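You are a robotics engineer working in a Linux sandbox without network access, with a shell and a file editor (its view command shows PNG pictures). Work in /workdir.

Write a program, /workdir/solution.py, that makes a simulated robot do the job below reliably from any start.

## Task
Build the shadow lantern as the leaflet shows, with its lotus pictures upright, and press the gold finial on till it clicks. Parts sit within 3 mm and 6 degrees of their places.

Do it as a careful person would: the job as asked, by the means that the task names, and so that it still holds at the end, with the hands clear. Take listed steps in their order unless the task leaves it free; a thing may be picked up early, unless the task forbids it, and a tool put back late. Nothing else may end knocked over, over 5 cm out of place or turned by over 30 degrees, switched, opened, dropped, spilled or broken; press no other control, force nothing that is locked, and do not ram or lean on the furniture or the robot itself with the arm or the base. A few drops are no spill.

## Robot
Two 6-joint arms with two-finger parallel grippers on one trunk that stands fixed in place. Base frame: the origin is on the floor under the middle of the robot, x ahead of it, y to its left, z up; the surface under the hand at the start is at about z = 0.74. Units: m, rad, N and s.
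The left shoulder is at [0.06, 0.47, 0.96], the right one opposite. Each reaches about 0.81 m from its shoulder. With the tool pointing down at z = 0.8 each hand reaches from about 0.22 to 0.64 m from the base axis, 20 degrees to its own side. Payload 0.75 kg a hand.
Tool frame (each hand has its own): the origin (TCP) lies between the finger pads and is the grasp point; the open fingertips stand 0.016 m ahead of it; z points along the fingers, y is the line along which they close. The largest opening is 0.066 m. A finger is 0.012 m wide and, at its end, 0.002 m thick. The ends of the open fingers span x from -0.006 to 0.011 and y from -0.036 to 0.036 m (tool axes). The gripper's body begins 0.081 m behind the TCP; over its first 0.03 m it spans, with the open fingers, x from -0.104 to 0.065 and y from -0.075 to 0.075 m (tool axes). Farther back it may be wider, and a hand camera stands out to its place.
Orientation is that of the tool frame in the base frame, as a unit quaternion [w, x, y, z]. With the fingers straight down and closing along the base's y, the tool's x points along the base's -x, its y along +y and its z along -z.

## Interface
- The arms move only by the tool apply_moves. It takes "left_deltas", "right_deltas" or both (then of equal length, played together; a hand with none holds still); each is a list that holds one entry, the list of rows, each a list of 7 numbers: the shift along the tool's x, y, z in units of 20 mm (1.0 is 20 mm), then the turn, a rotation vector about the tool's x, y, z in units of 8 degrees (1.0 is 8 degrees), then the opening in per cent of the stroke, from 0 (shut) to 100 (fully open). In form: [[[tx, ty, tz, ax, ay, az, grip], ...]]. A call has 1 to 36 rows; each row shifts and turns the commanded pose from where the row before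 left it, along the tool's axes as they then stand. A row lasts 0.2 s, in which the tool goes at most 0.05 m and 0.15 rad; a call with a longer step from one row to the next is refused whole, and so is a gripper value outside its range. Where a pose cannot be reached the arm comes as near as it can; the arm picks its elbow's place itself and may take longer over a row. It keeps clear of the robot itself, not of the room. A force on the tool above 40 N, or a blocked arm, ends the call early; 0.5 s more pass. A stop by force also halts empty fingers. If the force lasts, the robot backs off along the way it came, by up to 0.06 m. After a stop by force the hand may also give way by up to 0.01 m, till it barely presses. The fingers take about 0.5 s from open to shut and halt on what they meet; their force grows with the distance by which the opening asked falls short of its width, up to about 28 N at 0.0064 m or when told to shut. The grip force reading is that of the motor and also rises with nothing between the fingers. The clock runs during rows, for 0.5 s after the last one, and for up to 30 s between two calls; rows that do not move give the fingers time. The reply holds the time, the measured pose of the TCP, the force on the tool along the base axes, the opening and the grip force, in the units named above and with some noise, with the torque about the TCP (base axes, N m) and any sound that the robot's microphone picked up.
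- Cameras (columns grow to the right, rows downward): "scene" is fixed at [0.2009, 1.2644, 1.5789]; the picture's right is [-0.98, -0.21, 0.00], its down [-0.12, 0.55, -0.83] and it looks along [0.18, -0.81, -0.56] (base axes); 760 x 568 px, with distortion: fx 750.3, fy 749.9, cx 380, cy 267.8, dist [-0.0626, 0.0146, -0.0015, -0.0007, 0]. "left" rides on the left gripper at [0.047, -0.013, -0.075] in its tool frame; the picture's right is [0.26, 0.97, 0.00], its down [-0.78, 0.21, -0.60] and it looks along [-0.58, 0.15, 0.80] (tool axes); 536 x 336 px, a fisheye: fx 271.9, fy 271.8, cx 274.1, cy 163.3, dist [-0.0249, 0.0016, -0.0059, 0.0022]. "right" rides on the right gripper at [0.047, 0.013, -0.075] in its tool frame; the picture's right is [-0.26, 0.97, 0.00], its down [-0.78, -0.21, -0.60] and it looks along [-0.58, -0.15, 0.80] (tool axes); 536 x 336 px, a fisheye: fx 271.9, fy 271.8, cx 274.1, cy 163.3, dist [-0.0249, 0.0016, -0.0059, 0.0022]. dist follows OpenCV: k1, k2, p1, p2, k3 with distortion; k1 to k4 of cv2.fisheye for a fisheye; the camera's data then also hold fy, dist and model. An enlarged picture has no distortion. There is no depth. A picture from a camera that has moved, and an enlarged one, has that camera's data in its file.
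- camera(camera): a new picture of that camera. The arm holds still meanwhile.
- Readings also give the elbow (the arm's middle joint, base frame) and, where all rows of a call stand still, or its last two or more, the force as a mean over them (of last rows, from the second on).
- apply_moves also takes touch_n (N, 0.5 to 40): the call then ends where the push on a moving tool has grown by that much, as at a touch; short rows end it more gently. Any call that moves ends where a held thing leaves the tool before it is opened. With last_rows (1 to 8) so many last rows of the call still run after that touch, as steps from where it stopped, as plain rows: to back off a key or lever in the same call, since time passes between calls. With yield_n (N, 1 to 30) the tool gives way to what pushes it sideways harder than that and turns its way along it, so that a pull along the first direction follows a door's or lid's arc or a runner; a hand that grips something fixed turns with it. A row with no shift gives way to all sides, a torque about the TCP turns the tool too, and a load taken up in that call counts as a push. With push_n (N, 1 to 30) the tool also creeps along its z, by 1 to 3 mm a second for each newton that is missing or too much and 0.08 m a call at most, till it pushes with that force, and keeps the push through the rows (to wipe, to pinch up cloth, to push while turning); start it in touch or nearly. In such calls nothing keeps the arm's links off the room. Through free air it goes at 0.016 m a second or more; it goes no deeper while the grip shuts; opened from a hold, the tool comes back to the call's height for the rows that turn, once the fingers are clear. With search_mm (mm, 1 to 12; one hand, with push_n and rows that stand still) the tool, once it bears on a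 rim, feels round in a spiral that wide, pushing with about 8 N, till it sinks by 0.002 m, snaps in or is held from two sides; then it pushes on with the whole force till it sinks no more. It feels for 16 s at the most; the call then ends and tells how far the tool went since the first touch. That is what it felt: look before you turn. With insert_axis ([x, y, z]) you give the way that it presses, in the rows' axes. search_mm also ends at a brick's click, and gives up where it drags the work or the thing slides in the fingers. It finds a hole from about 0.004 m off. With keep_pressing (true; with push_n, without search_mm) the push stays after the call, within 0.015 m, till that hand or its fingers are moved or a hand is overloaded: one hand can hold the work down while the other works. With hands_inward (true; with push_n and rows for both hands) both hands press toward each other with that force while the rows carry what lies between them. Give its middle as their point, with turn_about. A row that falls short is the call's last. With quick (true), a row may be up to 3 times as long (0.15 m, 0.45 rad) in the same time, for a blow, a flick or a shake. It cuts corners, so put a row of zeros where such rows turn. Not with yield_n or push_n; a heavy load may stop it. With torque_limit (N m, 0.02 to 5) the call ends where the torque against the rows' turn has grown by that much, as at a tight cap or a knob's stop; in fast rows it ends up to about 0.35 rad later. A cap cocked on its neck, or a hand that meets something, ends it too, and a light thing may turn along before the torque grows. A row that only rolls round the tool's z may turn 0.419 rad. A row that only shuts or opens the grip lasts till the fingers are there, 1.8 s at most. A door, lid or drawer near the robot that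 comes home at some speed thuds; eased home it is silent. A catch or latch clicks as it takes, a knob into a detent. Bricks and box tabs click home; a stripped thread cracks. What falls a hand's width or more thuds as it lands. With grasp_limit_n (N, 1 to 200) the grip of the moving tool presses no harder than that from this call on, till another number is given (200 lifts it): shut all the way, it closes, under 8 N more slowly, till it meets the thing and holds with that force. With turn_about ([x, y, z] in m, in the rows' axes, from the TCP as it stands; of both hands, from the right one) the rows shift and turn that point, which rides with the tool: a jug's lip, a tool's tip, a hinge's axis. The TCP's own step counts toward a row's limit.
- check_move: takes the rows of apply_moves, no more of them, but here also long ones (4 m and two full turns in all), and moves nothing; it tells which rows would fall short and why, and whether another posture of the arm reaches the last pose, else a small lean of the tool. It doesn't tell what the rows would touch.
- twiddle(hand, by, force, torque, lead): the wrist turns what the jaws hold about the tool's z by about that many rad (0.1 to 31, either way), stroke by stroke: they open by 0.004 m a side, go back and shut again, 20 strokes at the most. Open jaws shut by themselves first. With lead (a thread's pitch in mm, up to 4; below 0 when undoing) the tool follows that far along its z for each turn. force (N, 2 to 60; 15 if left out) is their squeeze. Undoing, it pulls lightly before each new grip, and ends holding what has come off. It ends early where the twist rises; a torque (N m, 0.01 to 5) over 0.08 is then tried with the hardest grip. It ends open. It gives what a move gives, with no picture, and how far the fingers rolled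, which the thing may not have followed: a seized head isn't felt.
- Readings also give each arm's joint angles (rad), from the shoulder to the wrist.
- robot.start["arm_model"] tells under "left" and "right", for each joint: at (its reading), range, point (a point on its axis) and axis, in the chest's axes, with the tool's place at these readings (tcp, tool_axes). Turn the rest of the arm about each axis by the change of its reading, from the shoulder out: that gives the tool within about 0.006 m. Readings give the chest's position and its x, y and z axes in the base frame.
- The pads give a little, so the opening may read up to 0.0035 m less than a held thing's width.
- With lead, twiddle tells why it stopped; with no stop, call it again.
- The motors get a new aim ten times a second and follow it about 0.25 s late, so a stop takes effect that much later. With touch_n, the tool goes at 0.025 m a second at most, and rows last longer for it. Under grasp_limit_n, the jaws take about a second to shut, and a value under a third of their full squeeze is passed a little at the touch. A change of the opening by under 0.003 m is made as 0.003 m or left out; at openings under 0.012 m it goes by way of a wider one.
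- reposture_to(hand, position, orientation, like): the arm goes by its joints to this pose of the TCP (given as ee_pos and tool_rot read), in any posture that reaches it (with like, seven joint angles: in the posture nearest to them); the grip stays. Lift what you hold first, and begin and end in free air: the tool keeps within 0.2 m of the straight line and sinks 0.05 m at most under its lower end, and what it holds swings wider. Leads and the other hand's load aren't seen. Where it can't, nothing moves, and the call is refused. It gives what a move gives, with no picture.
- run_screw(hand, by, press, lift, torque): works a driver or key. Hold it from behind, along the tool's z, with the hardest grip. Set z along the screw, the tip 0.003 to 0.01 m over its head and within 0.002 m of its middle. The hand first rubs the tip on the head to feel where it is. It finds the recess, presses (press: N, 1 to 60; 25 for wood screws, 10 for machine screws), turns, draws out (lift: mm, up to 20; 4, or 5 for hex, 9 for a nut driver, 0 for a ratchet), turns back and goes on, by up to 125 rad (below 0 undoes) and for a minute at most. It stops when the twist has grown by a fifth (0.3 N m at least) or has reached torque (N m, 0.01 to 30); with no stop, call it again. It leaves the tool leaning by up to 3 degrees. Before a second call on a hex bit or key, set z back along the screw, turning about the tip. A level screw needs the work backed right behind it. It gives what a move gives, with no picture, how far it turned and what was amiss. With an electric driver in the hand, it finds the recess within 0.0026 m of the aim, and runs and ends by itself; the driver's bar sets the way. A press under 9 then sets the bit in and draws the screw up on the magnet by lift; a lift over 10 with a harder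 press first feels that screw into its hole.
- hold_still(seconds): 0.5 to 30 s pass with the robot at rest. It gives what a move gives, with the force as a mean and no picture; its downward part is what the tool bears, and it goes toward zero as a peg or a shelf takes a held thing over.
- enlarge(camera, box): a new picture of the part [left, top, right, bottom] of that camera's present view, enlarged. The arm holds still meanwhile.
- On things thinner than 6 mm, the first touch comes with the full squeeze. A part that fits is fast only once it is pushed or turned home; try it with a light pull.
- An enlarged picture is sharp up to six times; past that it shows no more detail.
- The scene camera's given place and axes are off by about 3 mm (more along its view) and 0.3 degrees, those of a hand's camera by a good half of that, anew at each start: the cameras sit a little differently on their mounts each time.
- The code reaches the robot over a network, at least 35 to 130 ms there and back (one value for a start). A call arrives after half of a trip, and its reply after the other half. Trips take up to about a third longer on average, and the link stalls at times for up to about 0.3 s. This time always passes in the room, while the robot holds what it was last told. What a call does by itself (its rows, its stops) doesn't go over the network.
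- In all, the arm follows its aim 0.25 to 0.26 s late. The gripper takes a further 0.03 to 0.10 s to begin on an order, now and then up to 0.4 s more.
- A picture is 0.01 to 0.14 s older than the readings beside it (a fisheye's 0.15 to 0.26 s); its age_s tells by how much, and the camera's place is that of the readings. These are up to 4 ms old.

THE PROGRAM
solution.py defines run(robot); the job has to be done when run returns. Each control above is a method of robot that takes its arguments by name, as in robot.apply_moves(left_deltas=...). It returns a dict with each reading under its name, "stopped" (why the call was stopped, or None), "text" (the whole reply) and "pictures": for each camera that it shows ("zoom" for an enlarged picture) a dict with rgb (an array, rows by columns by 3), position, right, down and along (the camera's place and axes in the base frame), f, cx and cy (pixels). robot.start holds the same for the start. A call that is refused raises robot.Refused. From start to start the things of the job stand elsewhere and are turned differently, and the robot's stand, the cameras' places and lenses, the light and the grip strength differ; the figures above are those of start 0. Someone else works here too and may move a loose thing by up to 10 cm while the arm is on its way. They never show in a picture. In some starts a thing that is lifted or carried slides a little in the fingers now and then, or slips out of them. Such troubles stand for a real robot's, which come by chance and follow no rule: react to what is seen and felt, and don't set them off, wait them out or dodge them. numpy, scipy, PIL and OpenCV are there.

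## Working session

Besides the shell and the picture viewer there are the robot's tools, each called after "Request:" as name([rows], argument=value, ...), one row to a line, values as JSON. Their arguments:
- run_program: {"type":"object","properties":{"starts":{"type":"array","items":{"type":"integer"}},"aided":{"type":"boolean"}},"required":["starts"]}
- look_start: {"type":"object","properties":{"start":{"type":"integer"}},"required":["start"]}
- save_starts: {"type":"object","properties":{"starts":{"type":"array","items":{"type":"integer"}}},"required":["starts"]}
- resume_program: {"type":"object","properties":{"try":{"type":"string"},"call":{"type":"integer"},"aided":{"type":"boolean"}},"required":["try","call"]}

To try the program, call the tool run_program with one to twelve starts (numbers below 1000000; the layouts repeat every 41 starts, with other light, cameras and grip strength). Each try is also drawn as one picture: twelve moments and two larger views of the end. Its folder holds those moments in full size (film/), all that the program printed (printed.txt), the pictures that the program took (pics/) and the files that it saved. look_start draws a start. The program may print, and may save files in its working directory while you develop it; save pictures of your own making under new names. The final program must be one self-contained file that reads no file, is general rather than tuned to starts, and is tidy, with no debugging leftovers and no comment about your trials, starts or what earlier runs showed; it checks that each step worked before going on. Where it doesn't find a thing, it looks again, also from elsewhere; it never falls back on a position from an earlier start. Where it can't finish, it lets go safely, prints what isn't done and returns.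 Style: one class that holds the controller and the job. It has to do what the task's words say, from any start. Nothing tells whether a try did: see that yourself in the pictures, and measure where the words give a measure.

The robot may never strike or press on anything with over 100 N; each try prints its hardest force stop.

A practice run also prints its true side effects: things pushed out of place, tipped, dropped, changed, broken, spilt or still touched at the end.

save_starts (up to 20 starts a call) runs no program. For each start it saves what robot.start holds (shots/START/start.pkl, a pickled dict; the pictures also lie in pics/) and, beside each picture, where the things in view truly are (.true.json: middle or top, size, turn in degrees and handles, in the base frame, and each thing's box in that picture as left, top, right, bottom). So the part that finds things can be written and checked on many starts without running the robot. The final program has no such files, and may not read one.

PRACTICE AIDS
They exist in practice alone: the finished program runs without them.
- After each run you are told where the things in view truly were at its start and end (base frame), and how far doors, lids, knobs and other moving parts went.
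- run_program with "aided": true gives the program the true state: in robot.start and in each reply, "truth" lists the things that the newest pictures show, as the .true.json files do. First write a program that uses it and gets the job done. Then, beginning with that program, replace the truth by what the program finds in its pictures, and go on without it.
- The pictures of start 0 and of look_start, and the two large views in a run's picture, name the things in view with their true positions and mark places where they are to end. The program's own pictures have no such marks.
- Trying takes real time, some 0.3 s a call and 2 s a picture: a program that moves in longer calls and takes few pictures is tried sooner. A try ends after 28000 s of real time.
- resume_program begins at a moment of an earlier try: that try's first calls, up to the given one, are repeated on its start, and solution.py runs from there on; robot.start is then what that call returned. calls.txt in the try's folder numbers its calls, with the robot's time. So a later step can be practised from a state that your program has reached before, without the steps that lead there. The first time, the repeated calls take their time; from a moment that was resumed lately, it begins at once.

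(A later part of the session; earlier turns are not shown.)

```bash
cd /workdir; cat src/e_survey.py src/f_plan.py
```

```text
    # Calibration and survey.

    def sight_base(self, arm, view, doubt):
        """The pose of the base in a view whose own pose is in doubt by so many metres, or None."""
        trial, results = body("trial", BASE), []
        if self.base in self.things:
            guesses = [yawed(self.base.pose, -12, 12, 6) if doubt > 0.02 else [self.base.pose]]
        else:
            spots = patches([view], RED, 0.027, 0.13, [], 3)
            guesses = [yawed(shift(x, y, TABLE), first, first + 84, 6) for x, y, _ in spots for first in (-45, -135)]
        known, self.things = self.things, []
        for poses in guesses:
            score = self.locate([view], [trial], poses, doubt, spread(30, 30, 5, 5))
            results.append((score, inverse(view.pose) @ trial.pose))
        self.things = known
        score, seen = max(results, key=lambda result: result[0], default=(0, None))
        return seen if score > 0.55 else None

    def adjust(self, sightings):
        """Finds the joint offsets, camera mounts and pose of the base that explain all sightings of the base."""
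        start = self.base.pose
        priors = np.concatenate([np.full(6, 0.04), spread(2, 2, 0.2, 0.2)] * 2 + [spread(200, 0.01, 0.001, 30)])

        def misses(values):
            result = [values / priors]
            for arm, own in zip(self.arms, values[:24].reshape(2, 12)):
                for joints, seen in sightings[arm.name]:
                    camera = forward(arm, joints + own[:6]) @ nudged(arm.given_mount, own[6:])
                    result.append(difference(camera @ seen, nudged(start, values[24:])) / spread(0.4, 0.4, 0.12, 0.12))
            return np.concatenate(result)

        rough = least_squares(misses, np.zeros(30), x_scale=priors).x
        values = least_squares(misses, rough, x_scale=priors, loss="soft_l1", f_scale=2).x
        self.base.pose = nudged(start, values[24:])
        for arm, own in zip(self.arms, values[:24].reshape(2, 12)):
            arm.wish = arm.wish + own[:6] - arm.offsets
            arm.offsets, arm.mount = own[:6], nudged(arm.given_mount, own[6:])
        self.note(self.reply)

    def calibrate(self):
        """Looks at the base from many postures to learn where the tools and cameras truly are."""
        sightings = {arm.name: [] for arm in self.arms}
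        for arm in self.arms:
            own, earlier = sightings[arm.name], []
            while len(own) < 7:
                if len(earlier) == 20:
                    raise LookupError("the lantern base was not found")
                found = self.base in self.things
                doubt = 0.06 if len(own) < 2 else 0.03 if len(own) < 4 else 0.012
                centre = self.base.pose[:3, 3] + [0, 0, 0.02] if found else np.array([0.45, 0.07, TABLE])
                points = around(centre, 0.1 + doubt if found else 0.25)
                self.vantage(arm, points, 0.27 if own else 0.36, (0, 55) if own else (0, 35), novelty(arm, centre, earlier))
                earlier.append(arm.joints)
                view = self.snap(arm, points)
                seen = self.sight_base(arm, view, doubt)
                if seen is not None:
                    if not found:
                        guess = view.pose @ seen
                        self.base.pose = shift(*guess[:2, 3], TABLE) @ turn(Z, np.arctan2(guess[Y, X], guess[X, X]))
                        self.things.append(self.base)
                    own.append((arm.joints - arm.offsets, seen))
                    self.adjust(sightings)
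            self.park(arm)

    def overview(self):
        """Pictures of the whole table, each part of it from several sides."""
        views = []
        for arm in self.arms:
            side = np.sign(arm.shoulder[Y])
            cells = np.array(list(product(np.arange(0.2, 0.7, 0.04), 0.06 + side * np.arange(0, 0.57, 0.04), [TABLE])))
            earlier = []

            def gain(cameras):
                rays = directions(cameras[:, :3, 3], cells)
                worth = in_band(arm, cameras, cells) * ramp(rays[..., Z], 0.55, 0.8)
                for seen, old_rays in earlier:
                    worth *= 1 - seen * (1 - 0.4 * ramp(length(rays - old_rays), 0, 0.5))
                return worth

            for x, y in (0.33, 0.4), (0.55, 0.4), (0.55, 0.18), (0.33, 0.18), (0.44, 0.3):
                centre = np.array([[x, 0.06 + side * y, TABLE]])
                if self.vantage(arm, centre, 0.36, (0, 40), lambda cameras, _: 25 * gain(cameras).mean(1)):
                    camera = arm.pose @ arm.mount
                    earlier.append((in_band(arm, camera, cells), directions(camera[:3, 3], cells)))
                    views += self.panorama(arm)
            self.park(arm)
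        return views

    def floor(self, x, y):
        """The height of the table or board at a point."""
        boards = [thing for thing in self.things if thing.shape is BOARD]
        on_board = any(outside(BOARD, apply(inverse(world(board)), np.array([x, y, TABLE + 0.005])))[0] < 0
                       for board in boards)
        return TABLE + on_board * BOARD.high[Z]

    def spots(self, views, cue, count):
        return patches(views, *cue, [thing for thing in self.things if thing.shape is not BOARD], count)

    def find(self, part, views):
        """Examines the spots where the views suggest a loose part; takes it into the scene if it is there."""
        for x, y, _ in self.spots(views, part.kind.cue, 3):
            poses = [resting(part.shape, stance, x, y, self.floor(x, y)) for stance in part.kind.stances]
            arm = self.nearest(poses[0][:3, 3])
            self.park(self.other(arm))
            if self.examine(arm, part, poses, 0.012 + part.kind.cue[2] / 5):
                self.things.append(part)
                return True
        return False

    def find_board(self, views, kind, rack, slots):
        """Looks for the board whose rack holds the parts of a kind."""
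        board = body(kind + " board", BOARD)
        parts = [part for part in self.parts if part.kind is KINDS[kind]]
        for part, slot in zip(parts, slots):
            part.pose, part.parent = shift(*np.array([*slot, 10]) * MM), board
        results = []
        for x, y, _ in self.spots(views, (WOOD, 0.01, 0.24), 3):
            if self.floor(x, y) == TABLE:
                board.pose = shift(x, y, TABLE) @ turn(Z, -np.pi / 2)
                near = showing(views, board, self.things, 8)
                self.locate(near, [board, *parts], yawed(board.pose, -20, 20, 4), 0.07, spread(10, 2, 0.2, 3), 1)
                results.append((agreement(near, parts, self.things + parts), board.pose))
        score, board.pose = max(results, key=lambda result: result[0], default=(0, None))
        if score > 0.3:
            self.things += [board, body(kind + " rack", rack, parent=board), *parts]
            for part in parts:
                attach(part, None)
                fit(showing(views, part, self.things), [part], [(part, spread(1.5, 1, 1.5, 1))], self.things)
        return score > 0.3

    def find_leaflet(self, views):
        leaflet = body("leaflet", LEAFLET, shift(0.7, self.base.pose[Y, 3], TABLE) @ turn(Z, -np.pi / 2))
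        near = showing(views, leaflet, self.things, 8)
        self.locate(near, [leaflet], yawed(leaflet.pose, -24, 24, 6), 0.16, spread(20, 2, 0.3, 5))
        score = self.locate(near, [leaflet], [leaflet.pose], 0.03, spread(10, 2, 0.5, 3))
        if score > 0.3:
            self.things.append(leaflet)
        return score > 0.3

    def take_stock(self):
        """Finds the leaflet, the boards and all parts, looking at the table from new sides while some are missing."""
        views = []
        for _ in range(4):
            views = self.overview() + views[:20]
            known = [thing.name for thing in self.things]
            if "leaflet" not in known:
                self.find_leaflet(views)
            for kind, rack, slots in ("post", POST_RACK, POST_SLOTS), ("panel", PANEL_RACK, PANEL_SLOTS):
                if kind + " board" not in known:
                    self.find_board(views, kind, rack, slots)
            if sum(thing.shape is BOARD or thing.shape is LEAFLET for thing in self.things) == 3:
                self.keep_out = LOOSE_THINGS
                missing = [part for part in self.parts if part not in self.things]
                if all([self.find(part, views) for part in sorted(missing, key=lambda part: -part.shape.radius)]):
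                    return
        raise LookupError("not everything was found on the table")

    # Planning. Costs are infinite where a thing cannot be done.

    def hold_costs(self, arm, part, pose, tools, mouth=0.0, extra=()):
        """The cost of holding a part that is at a pose with the tool at each of some poses, reached from above."""
        flat = tools.reshape(-1, 4, 4)
        lifts = np.outer([0, 0.1, 0.4, 1], headroom(flat, part.shape, pose, mouth))
        postures = solve(arm, shift(z=lifts) @ flat)
        costs = strain(postures).max(0) + np.ptp(postures[..., 3], axis=0) ** 2 + 0.4 * (1 + flat[:, Z, Z])
        costs[costs > 8] = np.inf
        usable = np.isfinite(costs)
        _, fore, tool = links(arm, postures[:, usable].reshape(-1, 6))
        hand, obstacles = gripper(part.kind.thickness, opening(part.kind, 3)), [*self.obstacles(part), *extra]
        gaps = np.minimum(clearance(hand, tool, obstacles, 0.012), clearance(FOREARM, fore, obstacles) - 0.015)
        gaps = gaps.reshape(4, -1).min(0)
        costs[usable] += np.where(gaps > MM, 3 * ramp(gaps, 0.012, 0) ** 3, np.inf)
        return costs.reshape(tools.shape[:-2])

    def widest(self, part, tool):
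        """The opening that leaves the most slack round a part without coming too near to anything else."""
        widths = [opening(part.kind, slack) for slack in (8, 7, 6, 5, 4, 3)]
        gaps = [clearance(fingers(width, width), tool[None], self.obstacles(part), 3 * MM)[0] for width in widths]
        return widths[np.argmax(np.round(gaps, 4))]

    def seating(self, arm, part, holds, seat):
        """For each hold, the least cost of putting the part on a seat, and the pose of the tool as it lets go."""
        drops = shift(z=np.array(part.kind.drops) * MM)
        tools = ((drops @ world(seat))[:, None] @ part.kind.turns).reshape(-1, 1, 4, 4) @ holds
        costs = self.hold_costs(arm, part, world(seat), tools, seat.mouth)
        costs += 0.4 * np.arange(len(drops)).repeat(len(part.kind.turns))[:, None]
        return costs.min(0), tools[costs.argmin(0), range(len(holds))]

    def via_hand(self, giver, part, holds, costs, seat):
        """The best way to pass a part to the other hand in the air."""
        taker, kind = self.other(giver), part.kind
        ends = np.tile(self.seating(taker, part, kind.grasps, seat)[0], len(kind.turns))
        takes = (kind.turns[:, None] @ kind.grasps).reshape(-1, 4, 4)[np.isfinite(ends)]
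        backs = shift(z=np.array([0, -0.025, -0.05]))
        approaches = takes @ backs[:, None]
        taking = strain(solve(taker, MEETINGS[:, None, None] @ approaches)).max(1) + ends[np.isfinite(ends)]
        obstacles = LOOSE_THINGS + self.obstacles(part)
        taking[clearance(part.shape, MEETINGS, obstacles) < 0.025] = np.inf
        hand, ways = gripper(kind.thickness, opening(kind, 8)), []
        for k in [k for k in np.argsort(costs)[:25] if np.isfinite(costs[k]) and len(takes)]:
            gaps = clearance(hand, approaches.reshape(-1, 4, 4), [body("giver", hand, holds[k])]).reshape(3, -1).min(0)
            giving = strain(solve(giver, MEETINGS[:, None] @ holds[k] @ backs)).max(1)
            totals = costs[k] + giving[:, None] + taking + np.where(gaps > 0.01, -30 * gaps, np.inf)
            ways += [(totals[m].min(), k, m, totals[m].argmin()) for m in np.argsort(totals.min(1))[:10]]
        for cost, k, m, t in [way for way in sorted(ways)[:60] if np.isfinite(way[0])]:
            _, fore, tool = links(giver, solve(giver, MEETINGS[[m]] @ holds[k]))
            _, other_fore, other_tool = links(taker, solve(taker, MEETINGS[[m]] @ takes[t]))
            gaps = [clearance(hand, tool, obstacles + [body("taker", FOREARM, other_fore[0])]),
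                    clearance(hand, other_tool, obstacles + [body("giver", FOREARM, fore[0])]),
                    clearance(FOREARM, np.vstack([fore, other_fore]), obstacles)]
            if np.hstack(gaps).min() > 0.025:
                return Record(cost=cost + 2, arm=giver, hold=k, seat=None, tool=tool[0], take=takes[t])
        return Record(cost=np.inf)

    def free_spots(self, part):
        """Poses in which a part can stand or lie on a flat, free piece of the table or of a board."""
        rotations = stances((0, 90)) if part.shape.radius < 0.03 else stances([0])
        poses = np.array([resting(part.shape, rotation, x, y, self.floor(x, y))
                          for x, y in product(np.arange(0.26, 0.56, 0.04), np.arange(-0.3, 0.42, 0.04))
                          if np.ptp([self.floor(*point[:2]) for point in around([x, y, 0], part.shape.radius)]) == 0
                          for rotation in rotations])
        others = [thing for thing in self.things if thing is not part and thing.shape is not BOARD]
        return poses[clearance(part.shape, poses, others, 0.04) > 0.035]

    def via_table(self, giver, part, holds, costs, seat):
        """The best way to put a part down on the table and take it anew."""
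        kind, spots = part.kind, self.free_spots(part)
        later = [] if seat.ready else [body("lantern", LANTERN, self.base.pose)]

        def rough(arm, grasps, costs):
            usable = np.isfinite(costs)
            tools = spots[:, None, None] @ (kind.turns[::2, None] @ grasps[usable])
            slopes = np.where(tools[..., Z, Z] < -0.6, 1 + tools[..., Z, Z], np.inf)
            return (strain(solve(arm, tools)) + slopes + costs[usable]).min((1, 2), initial=np.inf)

        ends = [self.seating(arm, part, kind.grasps, seat)[0] for arm in self.arms]
        guesses = rough(giver, holds, costs) + np.min([rough(arm, kind.grasps, end) for arm, end in zip(self.arms, ends)], 0)
        guesses += 3 * ramp(clearance(part.shape, spots, later, 0.12), 0.12, 0.05)
        ways = [Record(cost=np.inf)]
        while len(ways) < 9 and np.isfinite(guesses).any():
            spot = spots[guesses.argmin()]
            guesses[(length((spots - spot)[:, :3, 3]) < 0.06) & (length((spots - spot)[:, :3, Z]) < 0.7)] = np.inf
            stand = Record(name="stand", pose=spot, parent=None, mouth=0.0)
            firsts, tools = self.seating(giver, part, holds, stand)
            second = min((self.hold_costs(arm, part, spot, spot @ kind.turns[:, None] @ kind.grasps, 0, later) + end).min()
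                         for arm, end in zip(self.arms, ends))
            k = (costs + firsts).argmin()
            ways.append(Record(cost=costs[k] + firsts[k] + second + 2, arm=giver, hold=k, seat=stand, tool=tools[k]))
        return min(ways, key=lambda way: way.cost)

    def plan(self, part, seat, starts):
        """The best way to a seat from some starts, each an arm with holds on the part and their costs."""
        ways = [Record(cost=np.inf)]
        for arm, holds, costs in starts if seat.ready else ():
            ends, tools = self.seating(arm, part, holds, seat)
            k = (costs + ends).argmin()
            ways.append(Record(cost=costs[k] + ends[k], arm=arm, hold=k, seat=seat, tool=tools[k]))
        if min(way.cost for way in ways) > 4.5:
            relay = self.via_hand if part.kind.slender else self.via_table
            ways += [relay(arm, part, holds, costs, seat) for arm, holds, costs in starts if np.isfinite(costs).any()]
        best = min(ways, key=lambda way: way.cost)
        if not np.isfinite(best.cost):
            raise RuntimeError(f"there is no way to bring the {part.name} to its place")
        return best

    def plan_pick(self, part, seat):
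        """The arm and the pose of its tool with which to pick up a part."""
        tools = (world(part) @ part.kind.turns)[:, None] @ part.kind.grasps
        costs = {arm.name: self.hold_costs(arm, part, world(part), tools) for arm in self.arms}
        way = self.plan(part, seat, [(arm, part.kind.grasps, costs[arm.name].min(0)) for arm in self.arms])
        return way.arm, tools[costs[way.arm.name][:, way.hold].argmin(), way.hold]

    def will_be_hemmed_in(self, part):
        """Whether the finished lantern would make it much harder to pick up a part."""
        tools = (world(part) @ part.kind.turns)[:, None] @ part.kind.grasps
        now, later = (min(self.hold_costs(arm, part, world(part), tools, 0, extra).min() for arm in self.arms)
                      for extra in ([], [body("lantern", LANTERN, self.base.pose)]))
        return later > max(now + 0.5, 2)
```

```bash
cd /workdir; cat src/g_job.py; cat dev/hooks.py; cat tmp/sum.sh; cat tmp/ed.py; cat mk.sh; cat solution.py
```

```text
    # Handling the parts.

    def forget(self, part):
        """Notes that a part is no longer where it was thought to be."""
        attach(part, None)
        self.things.remove(part)

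    def search(self, part):
        """Finds a lost part, first near the place where it was last, then anywhere on the table."""
        centre = np.append(middle(part)[:2], TABLE)
        arm = self.nearest(centre)
        self.park(self.other(arm))
        views = self.look_round(arm, around(centre, 0.08), around(centre, 0.17), 0.33, (0, 35), 3, [])
        if not self.find(part, views):
            self.take_stock()

    def still_there(self, arm, part):
        """A last look at a part from just above it."""
        view = self.snap(arm, outline(part, 0.01))
        return (len(edge_points(view, part, self.things).points) < 60
                or self.locate([view], [part], [part.pose], 0.003, spread(0.7, 0.3, 0.3, 0.5)) > 0.4)

    def pick(self, part, seat):
        """Picks up a resting part by a grasp that suits the rest of its way."""
        if part not in self.things:
            self.search(part)
        arm = self.nearest(middle(part))
        self.park(self.other(arm))
        if not self.examine(arm, part, [part.pose], 0.009):
            self.forget(part)
            raise RuntimeError(f"the {part.name} is no longer where it was")
        arm, tool = self.plan_pick(part, seat)
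        self.park(self.other(arm))
        hold = inverse(part.pose) @ tool
        lift = shift(z=headroom(tool, part.shape, part.pose))
        self.reach(arm, solve(arm, lift @ tool))
        self.open_fingers(arm, self.widest(part, tool))
        self.glide(arm, shift(z=clear_of(tool, outline(part)[:, Z].max() + 0.01)) @ tool, 0.015, pause=2)
        if not self.still_there(arm, part):
            self.forget(part)
            raise RuntimeError(f"the {part.name} has been moved")
        tool = part.pose @ hold
        self.glide(arm, shift(z=0.012) @ tool, 0.01, pause=0)
        self.settle(arm, tool, shift(z=0.012) @ tool)
        self.grip(arm, part)
        self.glide(arm, shift(z=0.02) @ tool, pause=0)
        self.glide(arm, lift @ tool, 0.015, pause=0)

    def sight_load(self, arm, seat, count):
        """Fits the load, which may have slid in the fingers, and what carries its seat to pictures from both hands,
        the other of which looks from so many new sides; tells whether they were seen clearly."""
        part, watcher = arm.load, self.other(arm)
        carriers = [seat.parent] if seat and seat.parent else []
        carriers += [thing for thing in self.things if thing.shape is POST and thing.parent in carriers]
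        focus = outline(part)[::2] if seat else outline(part)
        if carriers:
            focus = np.vstack([focus, outline(body("mouth", part.shape, shift(z=seat.mouth) @ world(seat)))[::2]])
        frame = np.vstack([outline(part, 0.01), around(focus.mean(0) - [0, 0, 0.02], 0.05)])
        views = self.look_round(watcher, focus, frame, 0.17 + part.shape.radius, (45, 85), count, [part, *carriers])
        views = [*(views or [self.snap(watcher, frame)]), self.snap(arm, frame)]
        before = [(node, node.pose) for node in [part, *carriers]]
        pivots = turn(Y, np.array([0, -4, 4, -8, 8, -12, 12, -18, 18, -25, 25]) * DEGREE)
        free = [(part, np.array([3 * MM, MM, 3 * MM, 1.5 * DEGREE, 4 * DEGREE, 1.5 * DEGREE]))]
        for carrier in carriers[:1]:
            free.append((carrier, spread(2, 0.01, 0.001, 1.5) if carrier is self.base else spread(1.5, 0.7, 0.4, 1.5)))
            self.locate(views, carriers, yawed(carrier.pose, 0, 0, 1) + yawed(carrier.pose, -3, 3, 6), 0.008, free[1][1])
        self.locate(views, [part], pivots @ part.pose, 0.012, free[0][1], 3)
        free += [(view, spread(1, 1, 0.2, 0.2)) for view in views[:-1]] + [(views[-1], spread(0.3, 0.3, 0.08, 0.08))]
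        fit(views, [part, *carriers], free, self.things, (2 * MM, 1.2 * MM, 0.8 * MM, 0.8 * MM))
        if all(agreement(views, things, self.things) > 0.45 for things in ([part], carriers) if things):
            return True
        for node, pose in before:
            node.pose = pose
        return False

    def hand_over(self, giver, way):
        """Passes the load to the other hand in the air."""
        part, taker = giver.load, self.other(giver)
        self.park(taker)
        self.reach(giver, solve(giver, way.tool))
        if not self.sight_load(giver, None, 2):
            raise RuntimeError(f"the {part.name} was not seen clearly")
        self.reach(taker, solve(taker, world(part) @ way.take @ shift(z=-0.05)))
        self.open_fingers(taker, opening(part.kind, 8))
        self.glide(taker, world(part) @ way.take @ shift(z=-0.012), 0.01, pause=0)
        self.settle(taker, world(part) @ way.take, world(part) @ way.take @ shift(z=-0.012))
        self.grip(taker, part)
        self.release(giver)
        self.glide(giver, giver.pose @ shift(z=-0.05), 0.01, pause=0)
        self.park(giver)

    def place(self, arm, way):
        """Puts the load on a seat and lets go of it."""
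        part, seat = arm.load, way.seat
        spot = inverse(world(seat)) @ way.tool @ part.pose
        drop = spot[Z, 3] if seat.parent else 0
        spot[:3, 3] = 0

        def tool(height=0.0):
            return shift(z=height) @ world(seat) @ spot @ inverse(part.pose)

        def goes_down(height, step):
            arrived = self.lower(arm, tool(height), step)
            self.sight_load(arm, seat, 0)
            miss = difference(world(part), shift(z=height) @ world(seat) @ spot)
            return arrived and length(miss[:2]) < 3 * MM and miss[Z] < 3.5 * MM and length(miss[3:5]) < 4 * DEGREE

        lift = headroom(tool(), part.shape, world(seat), seat.mouth)
        self.park(self.other(arm))
        self.reach(arm, solve(arm, tool(lift)))
        arm.reserved = solve(arm, tool(np.array([0, lift / 2, lift])))
        clicks = part.shape is FINIAL and seat.parent
        stages = [(max(drop + bool(clicks) * 4 * MM, seat.mouth - 0.028), 0.006)] + [(drop, 0.012)] * (seat.mouth > 0.03)
        for _ in range(5):
            hover = tool(seat.mouth + 0.017)
            self.glide(arm, hover, 0.008)
            if not self.sight_load(arm, seat, 2):
                raise RuntimeError(f"the {part.name} was not seen clearly")
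            if length(difference(tool(seat.mouth + 0.017), hover) / spread(6, 6, 4, 4)) < 1:
                self.settle(arm, tool(seat.mouth + 0.005), tool(seat.mouth + 0.017), part.pose[:3, 3], 2)
                if all(goes_down(*stage) for stage in stages):
                    break
        else:
            raise RuntimeError(f"the {part.name} does not go into its place")
        if clicks:
            self.press(arm, tool())
        top = tool(lift)
        self.release(arm)
        part.pose = world(seat) @ spot
        self.glide(arm, shift(z=0.02) @ forward(arm, arm.wish), pause=0)
        self.glide(arm, top, 0.015, pause=2)
        arm.reserved = []

    def press(self, arm, tool):
        """Presses the load straight down, harder and harder, till it clicks."""
        goal = solve(arm, tool)
        for force in range(4, 41, 4):
            self.follow(arm, [goal + yielding(arm, goal, arm.load.pose[:3, 3], np.array([0, 0, -force]))], pause=2)
            if "click" in self.reply["text"]:
                break
        self.follow(arm, [goal], pause=2)

    def check_seat(self, part, seat):
        """Looks whether a part sits in its place and, if so, makes it a piece of the lantern."""
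        wanted = part.pose
        views = [self.snap(arm, outline(part, 0.03)) for arm in self.arms]
        free = [(part, spread(2, 4, 3, 2))] + [(view, spread(1, 1, 0.2, 0.2)) for view in views]
        fit(views, [part, seat.parent], free, self.things)
        score = agreement(views, [part], self.things)
        miss = difference(part.pose @ shift(*part.shape.centre), wanted @ shift(*part.shape.centre))
        if score > 0.4 and length(miss[:3]) < 2.5 * MM and length(miss[3:5]) < 5 * DEGREE:
            part.pose = part.pose if part.shape is ROOF else wanted
            attach(part, seat.parent)
            seat.part = part
        return score, miss * 1e3

    def recover(self):
        """After a mishap, notes what has left the fingers and lifts both hands clear."""
        for arm in self.arms:
            arm.reserved = []
            if arm.load and not self.holds(arm, arm.load):
                part, arm.load = arm.load, None
                if part.parent is arm:
                    self.forget(part)
                self.open_fingers(arm, opening(part.kind, 8))
            postures = solve(arm, shift(z=np.arange(0, 0.16, 0.01)) @ forward(arm, arm.wish))
            postures = postures[np.isfinite(strain(postures))]
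            if len(postures):
                self.follow(arm, postures[:np.minimum(self.room(arm, postures), 0.02).argmax() + 1])
            if arm.stopped:
                self.synchronise(arm)

    def install(self, seat):
        """Brings a part to a seat, going on from the state of things after each mishap."""
        placed = [other.part for other in self.seats]
        part = min((part for part in self.parts if part.kind is seat.kind and part not in placed),
                   key=lambda part: (part.parent is None, length(middle(part) - self.nearest(middle(part)).shoulder)))
        for _ in range(6):
            try:
                if part.parent not in self.arms:
                    self.pick(part, seat)
                arm = part.parent
                way = self.plan(part, seat, [(arm, inverse(part.pose)[None], np.zeros(1))])
                if way.seat is None:
                    self.hand_over(arm, way)
                    continue
                self.place(arm, way)
                if way.seat is seat:
                    self.check_seat(part, seat)
                if seat.part or not seat.ready:
                    return
            except RuntimeError as mishap:
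                print(f"Trying again, since {mishap}.")
                self.recover()
        raise LookupError(f"the {part.name} could not be put in its place")

    def build(self):
        """Fills the seats in the leaflet's order; of equal ones, that farthest from the arms comes first."""
        def rank(seat):
            point = world(seat)[:3, 3]
            return list(KINDS).index(seat.name), -length(point - self.nearest(point).shoulder)

        roof, top = self.seats[-2:]
        for seat in sorted(self.seats, key=rank):
            if seat.name == "post" and self.will_be_hemmed_in(self.parts[-1]):
                self.install(top)
            if seat is top and not top.ready:
                top.parent, top.pose, top.ready = roof.part, inverse(roof.pose) @ top.pose, True
            if not seat.part:
                self.install(seat)

    def run(self):
        for arm in self.arms:
            self.synchronise(arm)
            self.park(arm)
        self.calibrate()
        self.take_stock()
        self.build()
        for arm in self.arms:
            self.park(arm)


def run(robot):
    LanternBuilder(robot).run()
"""Development logging, wrapped round lantern.py without changing it."""
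import functools, pickle, time, traceback, os
import numpy as np, cv2
import lantern as L
np.set_printoptions(precision=1,suppress=True,linewidth=220)
LOG=open('log.txt' if '/runs/' in os.getcwd() else '/workdir/tmp/log.txt','a',buffering=1); T0=time.time(); DEPTH=[0]; STATE={'calls':0,'views':0,'robot_s':0}
def log(*a): print('%5.0f #%-3d'%(time.time()-T0,STATE['calls'])+' '*DEPTH[0],*a,file=LOG)
def brief(x):
    if isinstance(x,L.Record): return getattr(x,'name','rec')
    if isinstance(x,np.ndarray):
        if x.shape==(4,4): return 'T%s'%np.round(x[:3,3]*1e3,1)
        return str(np.round(x,2).tolist()) if x.size<=6 else 'a%s'%(x.shape,)
    if isinstance(x,(list,tuple)): return '['+','.join(map(brief,x))+']' if len(x)<5 else 'list%d'%len(x)
    if isinstance(x,dict): return 'dict'
    if isinstance(x,float): return '%.3g'%x
    return str(x)[:40]
def wrap(name,after=None,enter=False):
    f=getattr(L.LanternBuilder,name,None)
    if f is None: return
    @functools.wraps(f)
    def g(self,*a,**k):
        t=time.process_time()
        if enter: log('>',name,*map(brief,a))
        DEPTH[0]+=1
        try: r=f(self,*a,**k)
        except Exception as e:
            DEPTH[0]-=1; log('!',name,type(e).__name__,e); raise
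        DEPTH[0]-=1
        extra=after(self,r,*a,**k) if after else ''
        if extra is not None: log(name,*([] if enter else map(brief,a[:2])),'->',brief(r),extra,'cpu %.1f'%(time.process_time()-t) if time.process_time()-t>.5 else '')
        return r
    setattr(L.LanternBuilder,name,g)
class Spy:
    def __init__(s,robot): s.robot=robot; s.start=robot.start; s.Refused=robot.Refused; s.truth=robot.start.get('truth')
    def __getattr__(s,n):
        def f(**k):
            t=time.time(); r=getattr(s.robot,n)(**k); STATE['calls']+=1; STATE['robot_s']+=time.time()-t
            s.clock=r.get('clock',getattr(s,'clock',0))
            if r.get('truth'): s.truth=r['truth']
            if n=='enlarge': s.picture=r['pictures']['zoom']; s.box=k['box']
            odd=[l for l in r['text'].split('\n') if not l.startswith(('clock','left','right','chest','stops so far'))]
            if n not in('enlarge','camera') and (odd or r['stopped']): log('TEXT',n,r['stopped'],' | '.join(odd)[:600])
            return r
        return f
def light(t): return (t.name,L.world(t),None if t.parent is None else t.parent.name)
def after_snap(self,v,arm,*a):
    i=STATE['views']; STATE['views']+=1; v.name='v%d'%i; p=self.robot.picture
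    os.makedirs('v',exist_ok=True); cv2.imwrite('v/%03d.png'%i,p['rgb'][...,::-1])
    pickle.dump(dict(f=p['f'],cx=p['cx'],cy=p['cy'],pose=v.pose,arm=arm.name,call=STATE['calls'],truth=self.robot.truth,things=[light(t) for t in self.things],
        arms={a.name:dict(joints=a.joints,width=a.width,offsets=a.offsets,mount=a.mount) for a in self.arms}),open('v/%03d.pkl'%i,'wb'))
    return 'f %.0f'%p['f']
def after_follow(self,r,arm,path,*a,**k):
    MOVES.append((arm.name,arm.aim,arm.joints-arm.offsets,arm.rising,arm.offsets,np.array(path)[-6:],arm.load and arm.load.name,np.array(self.reply[arm.name+'_contact_force'])))
    e=L.difference(arm.pose,L.forward(arm,arm.wish))*1e3
    return 'dq %s e %s w %.1f F %s'%((arm.joints-arm.wish)*1e3*(2*arm.rising-1),e[:3],arm.width*1e3,np.array(self.reply[arm.name+'_contact_force']))+' '+''.join('-+'[i] for i in arm.rising)
MOVES=[]
def after_adjust(self,r,s):
    pickle.dump((s,[a.given_mount for a in self.arms],self.base.pose,self.robot.start.get('truth')),open('sight.pkl','wb'))
    return 'base %s yaw %.1f '%(self.base.pose[:3,3]*1e3,np.degrees(np.arctan2(*self.base.pose[[1,0],0])))+' '.join('%s %s'%(a.offsets*1e3,L.difference(a.mount,a.given_mount)*1e3) for a in self.arms)
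def after_calibrate(self,r):
    b=[t for t in self.robot.truth or [] if t['name']=='lantern base']
    save(self)
    return 'TRUE %s'%[(t['centre'],t['yaw']) for t in b]
wrap('enlarge',after_snap); wrap('follow',after_follow); wrap('adjust',after_adjust); wrap('calibrate',after_calibrate,True)
wrap('synchronise',lambda s,r,a:'aim-read %s'%((a.aim-a.joints+a.offsets)*1e3))
wrap('route',lambda s,r,*a,**k:None if r and len(r)==1 else '')
for n in('vantage','locate'): wrap(n)
wrap('overview',lambda s,r:'',True)
def pose_text(T): return '%s ax%s'%(np.round(T[:3,3]*1e3,1),np.round(np.degrees(T[:2,2]),1))
def true_text(self,part):
    c=L.middle(part); ts=[t for t in self.robot.truth or [] if part.name[:-2] in t['name'] and 'board' not in t['name']]
    if not ts: return ''
    t=min(ts,key=lambda t:L.length(t['centre']-c)); return 'mine-true %s tilt %d'%((c-t['centre'])*1e3,t['tilt'])
def overlay(v,things,scene):
    im=(v.image[...,::-1]*255).astype(np.uint8).copy()
    for e in L.matches([v],things,scene,L.MM):
        ok=(e.weights>.3)&(np.abs(e.offsets)<np.maximum(1,.4*L.MM*e.scale))
        for p,o,t in zip(e.pixels,ok,e.telling): cv2.circle(im,tuple(np.round(p*8).astype(int).tolist()),8,((0,255,0) if o else (255,0,255)) if t else ((255,255,0) if o else (128,0,128)),-1,cv2.LINE_AA,3)
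    return im
_agree=L.agreement
def agreement(views,things,scene):
    r=_agree(views,things,scene); who=__import__('sys')._getframe(1).f_code.co_name
    if who not in('locate','find_board'): log(' agree',things[0].name,'%.2f'%r,[v.name for v in views])
    if who!='find_board':
        os.makedirs('o',exist_ok=True); key=(views[-1].name,things[0].name,who)
        if r>BEST.get(key,-1):
            BEST[key]=r; cv2.imwrite('o/%s_%s_%s.jpg'%(views[-1].name,things[0].name.replace(' ',''),who),np.hstack([overlay(v,things,scene) for v in views[:4]]))
    return r
BEST={}; L.agreement=agreement
def way_text(s,w,*a): return 'cost %.1f %s %s tool z %s'%(w.cost,w.arm.name,'hand' if w.seat is None else w.seat.name,np.round(w.tool[:3,2],2).tolist())
wrap('plan',way_text)
wrap('examine',lambda s,r,arm,part,*a:pose_text(part.pose)+' '+true_text(s,part))
wrap('find_board'); wrap('find_leaflet',lambda s,r,*a:pose_text(s.things[-1].pose)); wrap('still_there'); wrap('lower'); wrap('will_be_hemmed_in')
wrap('grip',lambda s,r,arm,part:'w %.1f '%(arm.width*1e3)+pose_text(part.pose))
wrap('release',lambda s,r,arm:'w %.1f '%(arm.width*1e3))
def after_sight(s,r,arm,seat,*a):
    t='inhand '+pose_text(arm.load.pose)
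    if seat: t+=' rel '+pose_text(L.inverse(L.world(seat))@L.world(arm.load))+' base '+pose_text(s.base.pose)[:20]+' yaw %.2f'%np.degrees(np.arctan2(*s.base.pose[[1,0],0]))
    return t+' '+true_text(s,arm.load)
wrap('sight_load',after_sight)
wrap('wiggle',lambda s,r,arm:'push %.1f'%arm.push); wrap('settle',lambda s,r,arm,tool,tol,point=np.zeros(3),*a:'miss %s'%((L.apply(arm.pose,point)-L.apply(tool,point))[0]*1e3))
wrap('check_seat',lambda s,r,part,seat:'%s %s'%(bool(seat.part),true_text(s,part)))
for n in('pick','place','hand_over','press','recover','search'): wrap(n,lambda *a:None,True)
wrap('take_stock',lambda s,r:save(s) or '',True); wrap('install',lambda s,r,seat:save(s) or '',True)
_print=print
L.print=lambda *a:(log('PRINT',*a),_print(*a))
def run(robot,job=None):
    import glob
    spy=Spy(robot); clock=robot.start['clock']; go=job or L.LanternBuilder.run
    if clock>0:
        f=min(sorted(glob.glob('/workdir/runs/*_start%s/ck/*_*.pkl'%os.getcwd().split('start')[-1]))[::-1],key=lambda f:abs(float(f.split('_')[-1][:-4])-clock)); log('clock',clock); b=restore(f,spy); log('resumed',f); go=job or resumed
    else: b=L.LanternBuilder(spy)
    try: go(b)
    except Exception: log(traceback.format_exc()); print(traceback.format_exc()[-300:])
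    pickle.dump(MOVES,open('moves.pkl','wb'))
    log('END',STATE,'cpu %.0f'%time.process_time(),'rss',__import__('resource').getrusage(0).ru_maxrss//1000)
def resumed(b):
    if any(p not in b.things and p.pose is None for p in b.parts): b.take_stock()
    b.build()
    for a in b.arms: b.park(a)

# checkpoints
def shared():
    m={}
    for k,v in vars(L).items():
        if isinstance(v,L.Record): m[k]=v
        elif isinstance(v,list) and v and isinstance(v[0],L.Record): m.update({'%s/%d'%(k,i):x for i,x in enumerate(v)})
        elif k=='KINDS': m.update({'K/'+n:x for n,x in v.items()})
    return m
def save(b,label=''):
    ids={id(v):k for k,v in shared().items()}
    class P(pickle.Pickler):
        def persistent_id(s,o): return ids.get(id(o))
    os.makedirs('ck',exist_ok=True)
    d={k:v for k,v in vars(b).items() if k not in('robot','reply')}; d['reply']={k:v for k,v in b.reply.items() if k!='pictures'}
    P(open('ck/%d_%.1f.pkl'%(STATE['calls'],b.robot.clock),'wb')).dump((d,dict(STATE),b.robot.truth)); log('CHECKPOINT',label)
def restore(f,robot):
    m=shared()
    class U(pickle.Unpickler):
        def persistent_load(s,k): return m[k]
    d,st,tr=U(open(f,'rb')).load(); b=L.LanternBuilder.__new__(L.LanternBuilder); b.__dict__.update(d); b.robot=robot
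    for a in b.arms:
        if not hasattr(a,'stopped'): a.stopped=False; a.lag=a.lag*0; a.push=0
    STATE.update(st); robot.truth=tr
    return b
#!/bin/sh
# sum.sh RUN : short summary of each start's log
for d in /workdir/runs/$1_start*; do echo "== $(basename $d)"; grep -E "PRINT|Error|END|TEXT|check_seat" $d/log.txt | grep -v -E "  ! |None stops so far|raise |^Lookup" | awk '/check_seat/{printf "[%s%s %s %s] ",$4,$5,$1,($0~/ True /)?"ok":"BAD"; next}{printf "\n%s\n",substr($0,1,170)}' | grep -v '^$'; done
def sub(f,a,b,n=1):
    import glob
    f=glob.glob('/workdir/src/%s_*.py'%f)[0] if len(f)==1 else '/workdir/'+f
    s=open(f).read(); assert s.count(a)==n,(f,a,s.count(a)); open(f,'w').write(s.replace(a,b))
def cut(f,a,b,new):
    import glob
    f=glob.glob('/workdir/src/%s_*.py'%f)[0] if len(f)==1 else '/workdir/'+f
    s=open(f).read(); assert s.count(a)==1,(f,a,s.count(a)); i=s.index(a); j=len(s) if b is None else s.index(b,i+1); open(f,'w').write(s[:i]+new+s[j:])
def add(f,new):
    import glob
    open(glob.glob('/workdir/src/%s_*.py'%f)[0],'a').write(new)
#!/bin/sh
cd /workdir; cat src/*.py > dev/lantern.py; python3 -c "import sys,time; sys.path.insert(0,'dev'); t=time.time(); import lantern; print('ok',round(time.time()-t,2),len(open('dev/lantern.py').readlines()))"
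import sys; sys.path.insert(0,'/workdir/dev')
import hooks
def run(robot): hooks.run(robot)
```

```bash
cd /workdir; cat tmp/off.py; cat tmp/fake.py; cat tmp/t2.py; cat tmp/det.py; cat dev/x1.py; ls runs | tail -20; df -h /workdir; free -m; nproc
```

```text
import sys,glob,pickle,time; sys.path.insert(0,'/workdir/dev')
from lantern import *
import lantern as L
np.set_printoptions(precision=1,suppress=True,linewidth=220)
ST=pickle.load(open('/workdir/shots/0/start.pkl','rb'))
def load(d,i,b):
    m=pickle.load(open('%s/v/%03d.pkl'%(d,i),'rb')); rgb=cv2.imread('%s/v/%03d.png'%(d,i))[...,::-1]
    for a in b.arms:
        a.__dict__.update(m['arms'][a.name]); a.pose=forward(a,a.joints); a.wish=a.joints
    arm=b.arms[m['arm']=='right']
    b.robot=Record(enlarge=lambda **k:{'pictures':{'zoom':dict(m,rgb=rgb)}})
    v=b.enlarge(arm,0,0,1); v.pose=m['pose']; v.name='v%d'%i; v.meta=m; return v
def builder(): return LanternBuilder(Record(start=ST))
def truth(d):
    t=pickle.load(open(d+'/sight.pkl','rb')); b=[x for x in t[3] if x['name']=='lantern base'][0]
    Bt=shift(*b['centre'][:2],TABLE)@turn(Z,np.radians(b['yaw'])); M=t[2]@inverse(Bt)
    if M[0,0]<0: M=t[2]@turn(Z,np.pi)@inverse(Bt)
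    out=[dict(x,at=apply(M,np.array(x['centre']))[0]) for x in t[3]]
    return t[2],out
def overlay(v,things,scene,reach=MM,scale=1):
    im=cv2.resize((v.image[...,::-1]*255).astype(np.uint8),None,fx=scale,fy=scale,interpolation=cv2.INTER_CUBIC)
    for e in matches([v],things,scene,reach):
        ok=(e.weights>.3)&(np.abs(e.offsets)<np.maximum(1,.4*MM*e.scale))
        for p,o,t in zip(e.pixels,ok,e.telling): cv2.circle(im,tuple(np.round(((p+.5)*scale-.5)*8).astype(int).tolist()),8,((0,255,0) if o else (255,0,255)) if t else ((255,255,0) if o else (128,0,128)),-1,cv2.LINE_AA,3)
    return im
def grid(ims,cols,out='/workdir/tmp/m.png',size=None):
    if size: ims=[cv2.resize(i,(size,size),interpolation=cv2.INTER_AREA) for i in ims]
    ims=ims+[ims[0]*0]*(-len(ims)%cols); cv2.imwrite(out,np.vstack([np.hstack(ims[i:i+cols]) for i in range(0,len(ims),cols)]))
from off import *
import traceback
TR=pickle.load(open('/workdir/tmp/truths.pkl','rb'))
B=LanternBuilder
def setup(k):
    b=builder(); T=TR[k]; P=list(b.parts); b.things=[]; b.keep_out=LOOSE_THINGS
    for t in T:
        R=turn(Z,np.radians(t['yaw']))@turn(X,np.radians(t['tilt'])); n=t['name']
        def put(x): x.pose=shift(*t['centre'])@R@shift(*-x.shape.centre); b.things.append(x)
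        if n=='lantern base': put(b.base); b.base.pose[2,3]=TABLE
        elif 'board' in n:
            x=body(n[8:],BOARD,shift(*t['centre'][:2],TABLE)@R); b.things+=[x,body(n[8:13]+' rack',POST_RACK if 'post' in n else PANEL_RACK,parent=x)]
        elif 'leaflet' not in n:
            p=[p for p in P if p.name[:-2] in n]
            if p: put(p[0]); P.remove(p[0])
    for p in P: b.parts.remove(p); b.seats.remove([s for s in b.seats if s.kind is p.kind][0])
    b.things.append(body('leaflet',LEAFLET,shift(b.base.pose[0,3]+.24,b.base.pose[1,3],TABLE)@turn(Z,-np.pi/2)))
    for a in b.arms: a.joints=a.wish=a.aim=HOME; a.pose=forward(a,HOME); a.width=.066
    b.reply={'text':'click'}; b.rows=0; b.say=[]
    return b
def follow(s,arm,path,pause=1,**o):
    s.rows+=len(path)+pause+2.5
    if len(path)>1:
        Q=np.array(path); _,fore,tool=links(arm,Q); ign=[arm]+[p for p in s.parts if p.parent is None and p is s.cur]+([s.cur] if s.cur.parent in s.arms else [])
        g=clearance(s.bodies(arm)[2].shape,tool,s.obstacles(*ign)+s.bodies(s.other(arm))).min()
        if g<0.0005: s.say.append('HIT%.0f(%s)'%(g*1e3,sys._getframe(2).f_code.co_name))
        if not np.isfinite(strain(Q)).all(): s.say.append('LIMIT(%s)'%sys._getframe(2).f_code.co_name)
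    if len(path): arm.joints=arm.wish=arm.aim=np.array(path[-1]); arm.pose=forward(arm,arm.joints)
    arm.width=arm.grip*STROKE/100 if arm.grip else s.cur.kind.thickness*MM
B.follow=follow; B.snap=lambda s,a,p:Record(name='v'); B.locate=lambda *a,**k:1; L.fit=lambda *a,**k:0; L.agreement=lambda *a:1; B.still_there=lambda *a:True; B.press=lambda *a:0
def w(n,f):
    o=getattr(B,n)
    def g(s,*a,**k): return f(o,s,*a,**k)
    setattr(B,n,g)
def pick(o,s,part,*a): s.cur=part; s.say.append('| '+part.name[:5]); return o(s,part,*a)
w('pick',pick)
def plan(o,s,part,seat,starts):
    r=o(s,part,seat,starts)
    if len(starts)==1 or 1: s.say.append('%s%s%.1f'%(r.arm.name[0].upper(),'' if r.seat is seat else 'h' if r.seat is None else 't',r.cost)) if len(starts)>1 or part.parent else 0
    return r
w('plan',plan)
def van(o,s,*a,**k):
    r=o(s,*a,**k)
    if not r: s.say.append('NOVIEW')
    return r
w('vantage',van)
def rec(o,s): raise LookupError(str(sys.exc_info()[1]))
w('recover',rec); L.print=lambda *a:0
def one(k):
    t=time.process_time(); b=setup(k); ok='ok'
    try: b.build()
    except LookupError as e: ok='FAIL '+str(e)
    except Exception: ok=traceback.format_exc()
    return '%d %s %.0fs cpu%.0f'%(k,ok,b.rows*.2,time.process_time()-t),b.say
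if __name__=='__main__':
    from multiprocessing import Pool
    ks=[int(a) for a in sys.argv[2:]] or list(TR)
    for h,s in Pool(2).imap(one,ks):
        print(h,' '.join(s if sys.argv[1]=='v' else [x for x in s if x[:3] in('HIT','LIM','NOV')]+(s[-4:] if 'ok' not in h else [])),flush=True)
from fake import *
def diag(b,part,seat):
    tools=(world(part)@part.kind.turns)[:,None]@part.kind.grasps; K=len(part.kind.grasps)
    print('  ',part.name,(middle(part)*1e3).round(),'axis',part.pose[:3,2].round(2).tolist(),'near',[(t.name,round(clearance(part.shape,part.pose[None],[t],.1)[0]*1e3)) for t in b.things if t is not part and clearance(part.shape,part.pose[None],[t],.1)[0]<.07])
    for arm in b.arms:
        c=b.hold_costs(arm,part,world(part),tools); e=b.seating(arm,part,part.kind.grasps,seat)[0]
        flat=tools.reshape(-1,4,4); ok=np.isfinite(strain(solve(arm,flat))); hand=gripper(part.kind.thickness,opening(part.kind,3))
        g=clearance(hand,flat,b.obstacles(part),.012)
        print('    ',arm.name,'reach',ok.sum(),'clear',(g>MM).sum(),'both',(ok&(g>MM)).sum(),'best gap %.1f'%(g[ok].max(initial=-1)*1e3),'pick',c.min(0).round(1).tolist() if K<20 else np.isfinite(c).sum(),'seat',e.round(1).tolist() if K<20 else np.isfinite(e).sum())
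def pp(o,s,part,seat):
    try: return o(s,part,seat)
    except RuntimeError: diag(s,part,seat); raise
w('plan_pick',pp)
def vant(o,s,*a,**k): return False
B.look_round=lambda s,*a:[0]; B.sight_load=lambda *a:0
def reach(o,s,arm,q): s.follow(arm,[q])
w('reach',reach)
from multiprocessing import Pool
for h,s in Pool(2).imap(one,[int(k) for k in sys.argv[1:]] or list(TR)):
    t=' '.join(s).split('|')[1:]; print(h,*[x.replace('  ',' ') for x in t if any(y[1:2] in('t','T') or y[:3] in('HIT','LIM') or (y[0] in 'LR' and float(y.lstrip('LRht'))>4) for y in x.split()[1:])],sep='|',flush=True)
from off import *
loc=LanternBuilder.locate; SC=[]
def l2(s,*a,**k): r=loc(s,*a,**k); SC.append('%.2f'%r); return r
LanternBuilder.locate=l2
ims=[]
for d in sorted(glob.glob(sys.argv[1])):
    n=len(glob.glob(d+'/v/*.png'))
    if n<30: continue
    b=builder(); B,T=truth(d); V=[load(d,i,b) for i in range(14,n)]; b.base.pose=B; b.things=[b.base]; P={p.name:p for p in b.parts}; print(d)
    def rep(nm,ok,parts):
        global t0
        s=''
        for p in parts if ok else []:
            c=apply(world(p),p.shape.centre)[0]; t=min([t for t in T if p.name.split()[-2] in t['name'] and 'board' not in t['name']],key=lambda t:length(t['at']-c))
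            s+=' %s t%.0f/%d'%((c-t['at'])*1e3,np.degrees(np.arccos(world(p)[2,2])),t['tilt'])
        print('  ',nm,ok,*SC,s,'%.1fs'%(time.time()-t0)); SC.clear(); t0=time.time()
    t0=time.time(); ok=b.find_leaflet(V); rep('leaflet %s'%(difference(b.things[-1].pose,B)[:3]*1e3),ok,[])
    rep('roof',b.find(P['roof 1'],V),[P['roof 1']])
    for k,r,s in(('post',POST_RACK,POST_SLOTS),('panel',PANEL_RACK,PANEL_SLOTS)): rep(k,b.find_board(V,k,r,s),[p for p in b.parts if k in p.name][::3])
    for k in('drum 1','tea light 1','tea light 2','finial 1'): rep(k,b.find(P[k],V),[P[k]])
    lf=[t for t in b.things if t.name=='leaflet']
    if lf: ims+=[overlay(v,[t for t in b.things if len(t.shape.edges)],b.things) for v in showing(V,lf[0],b.things,2)]
    pickle.dump([(t.name,world(t)) for t in b.things],open(d+'/stock.pkl','wb'))
grid(ims[:12],4,size=480)
import numpy as np, hooks, pickle, lantern as L
from lantern import *
from hooks import log
def job(b):
    seat=[s for s in b.seats if s.name=='post' and not s.part and world(s)[0,3]<.42 and world(s)[1,3]<.1][0]
    part=[p for p in b.parts if p.name=='post 3'][0]
    b.pick(part,seat); arm=part.parent
    way=b.plan(part,seat,[(arm,inverse(part.pose)[None],np.zeros(1))])
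    spot=inverse(world(seat))@way.tool@part.pose; spot[:3,3]=0
    def tool(h=0.,x=0,y=0): return shift(z=h)@world(seat)@shift(x*MM,y*MM)@spot@inverse(part.pose)
    lift=headroom(tool(),part.shape,world(seat),seat.mouth)
    b.reach(arm,solve(arm,tool(lift))); arm.reserved=solve(arm,tool(np.array([0,lift/2,lift])))
    b.glide(arm,tool(seat.mouth+.012),.01)
    def rel(): return (inverse(world(seat))@world(part))[:3,3]*1e3-[0,0,seat.mouth*1e3]
    def stroke(h,x,y):
        b.glide(arm,tool(seat.mouth+.016,x,y),.008,pause=0); b.glide(arm,tool(seat.mouth+h*MM,x,y),.004,pause=1)
    b.sight_load(arm,seat,2,.012)
    for k in range(2):
        stroke(4,0,0); log('X learn',rel()); arm.lag[arm.rising,range(6)]+=(arm.wish-arm.joints)/(1+k)
    def wiggle(force):
        goal=arm.wish; feet=(forward(arm,goal+1e-4*np.eye(6))@part.pose-forward(arm,goal)@part.pose)[:,:3,3]/1e-4
        a=np.arange(9)*np.pi/4; F=force*np.column_stack([np.cos(a),np.sin(a),0*a])
        b.follow(arm,np.vstack([goal+F@feet.T/STIFFNESS,goal]),pause=1)
    for n,(x,y) in enumerate([(0,1),(1.5,0),(-1.5,0),(0,1.5),(0,-1.5),(1.5,1.5),(2.2,0),(-2.2,0),(0,2.2),(0,-2.2),(1,1),(-1,1),(3,0),(0,3)]):
        b.settle(arm,tool(seat.mouth+.004,x,y),.7*MM,part.pose[:3,3]); r=rel(); b.glide(arm,tool(seat.mouth-.006,x,y),.004,pause=1)
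        log('X try',x,y,'above',r,'in',rel(),np.array(b.reply['left_contact_force']))
        for f in(.6,1.2):
            if rel()[2]>-3: wiggle(f); log('X   wiggle',f,rel(),np.array(b.reply['left_contact_force']))
        b.glide(arm,tool(seat.mouth+.012),.005); b.sight_load(arm,seat,1,.003)
022_start19
022_start2
022_start25
022_start8
023_start0
023_start2
023_start4
024_start0
025_start0
026_start0
027_start0
028_start0
029_start0
030_start0
031_start0
031_start2
031_start3
031_start4
031_start5
031_start6
Filesystem      Size  Used Avail Use% Mounted on
/dev/vda        252G  4.5G   77G   6% /
               total        used        free      shared  buff/cache   available
Mem:            3984         294        3758          13         111        3690
Swap:              0           0           0
2
```

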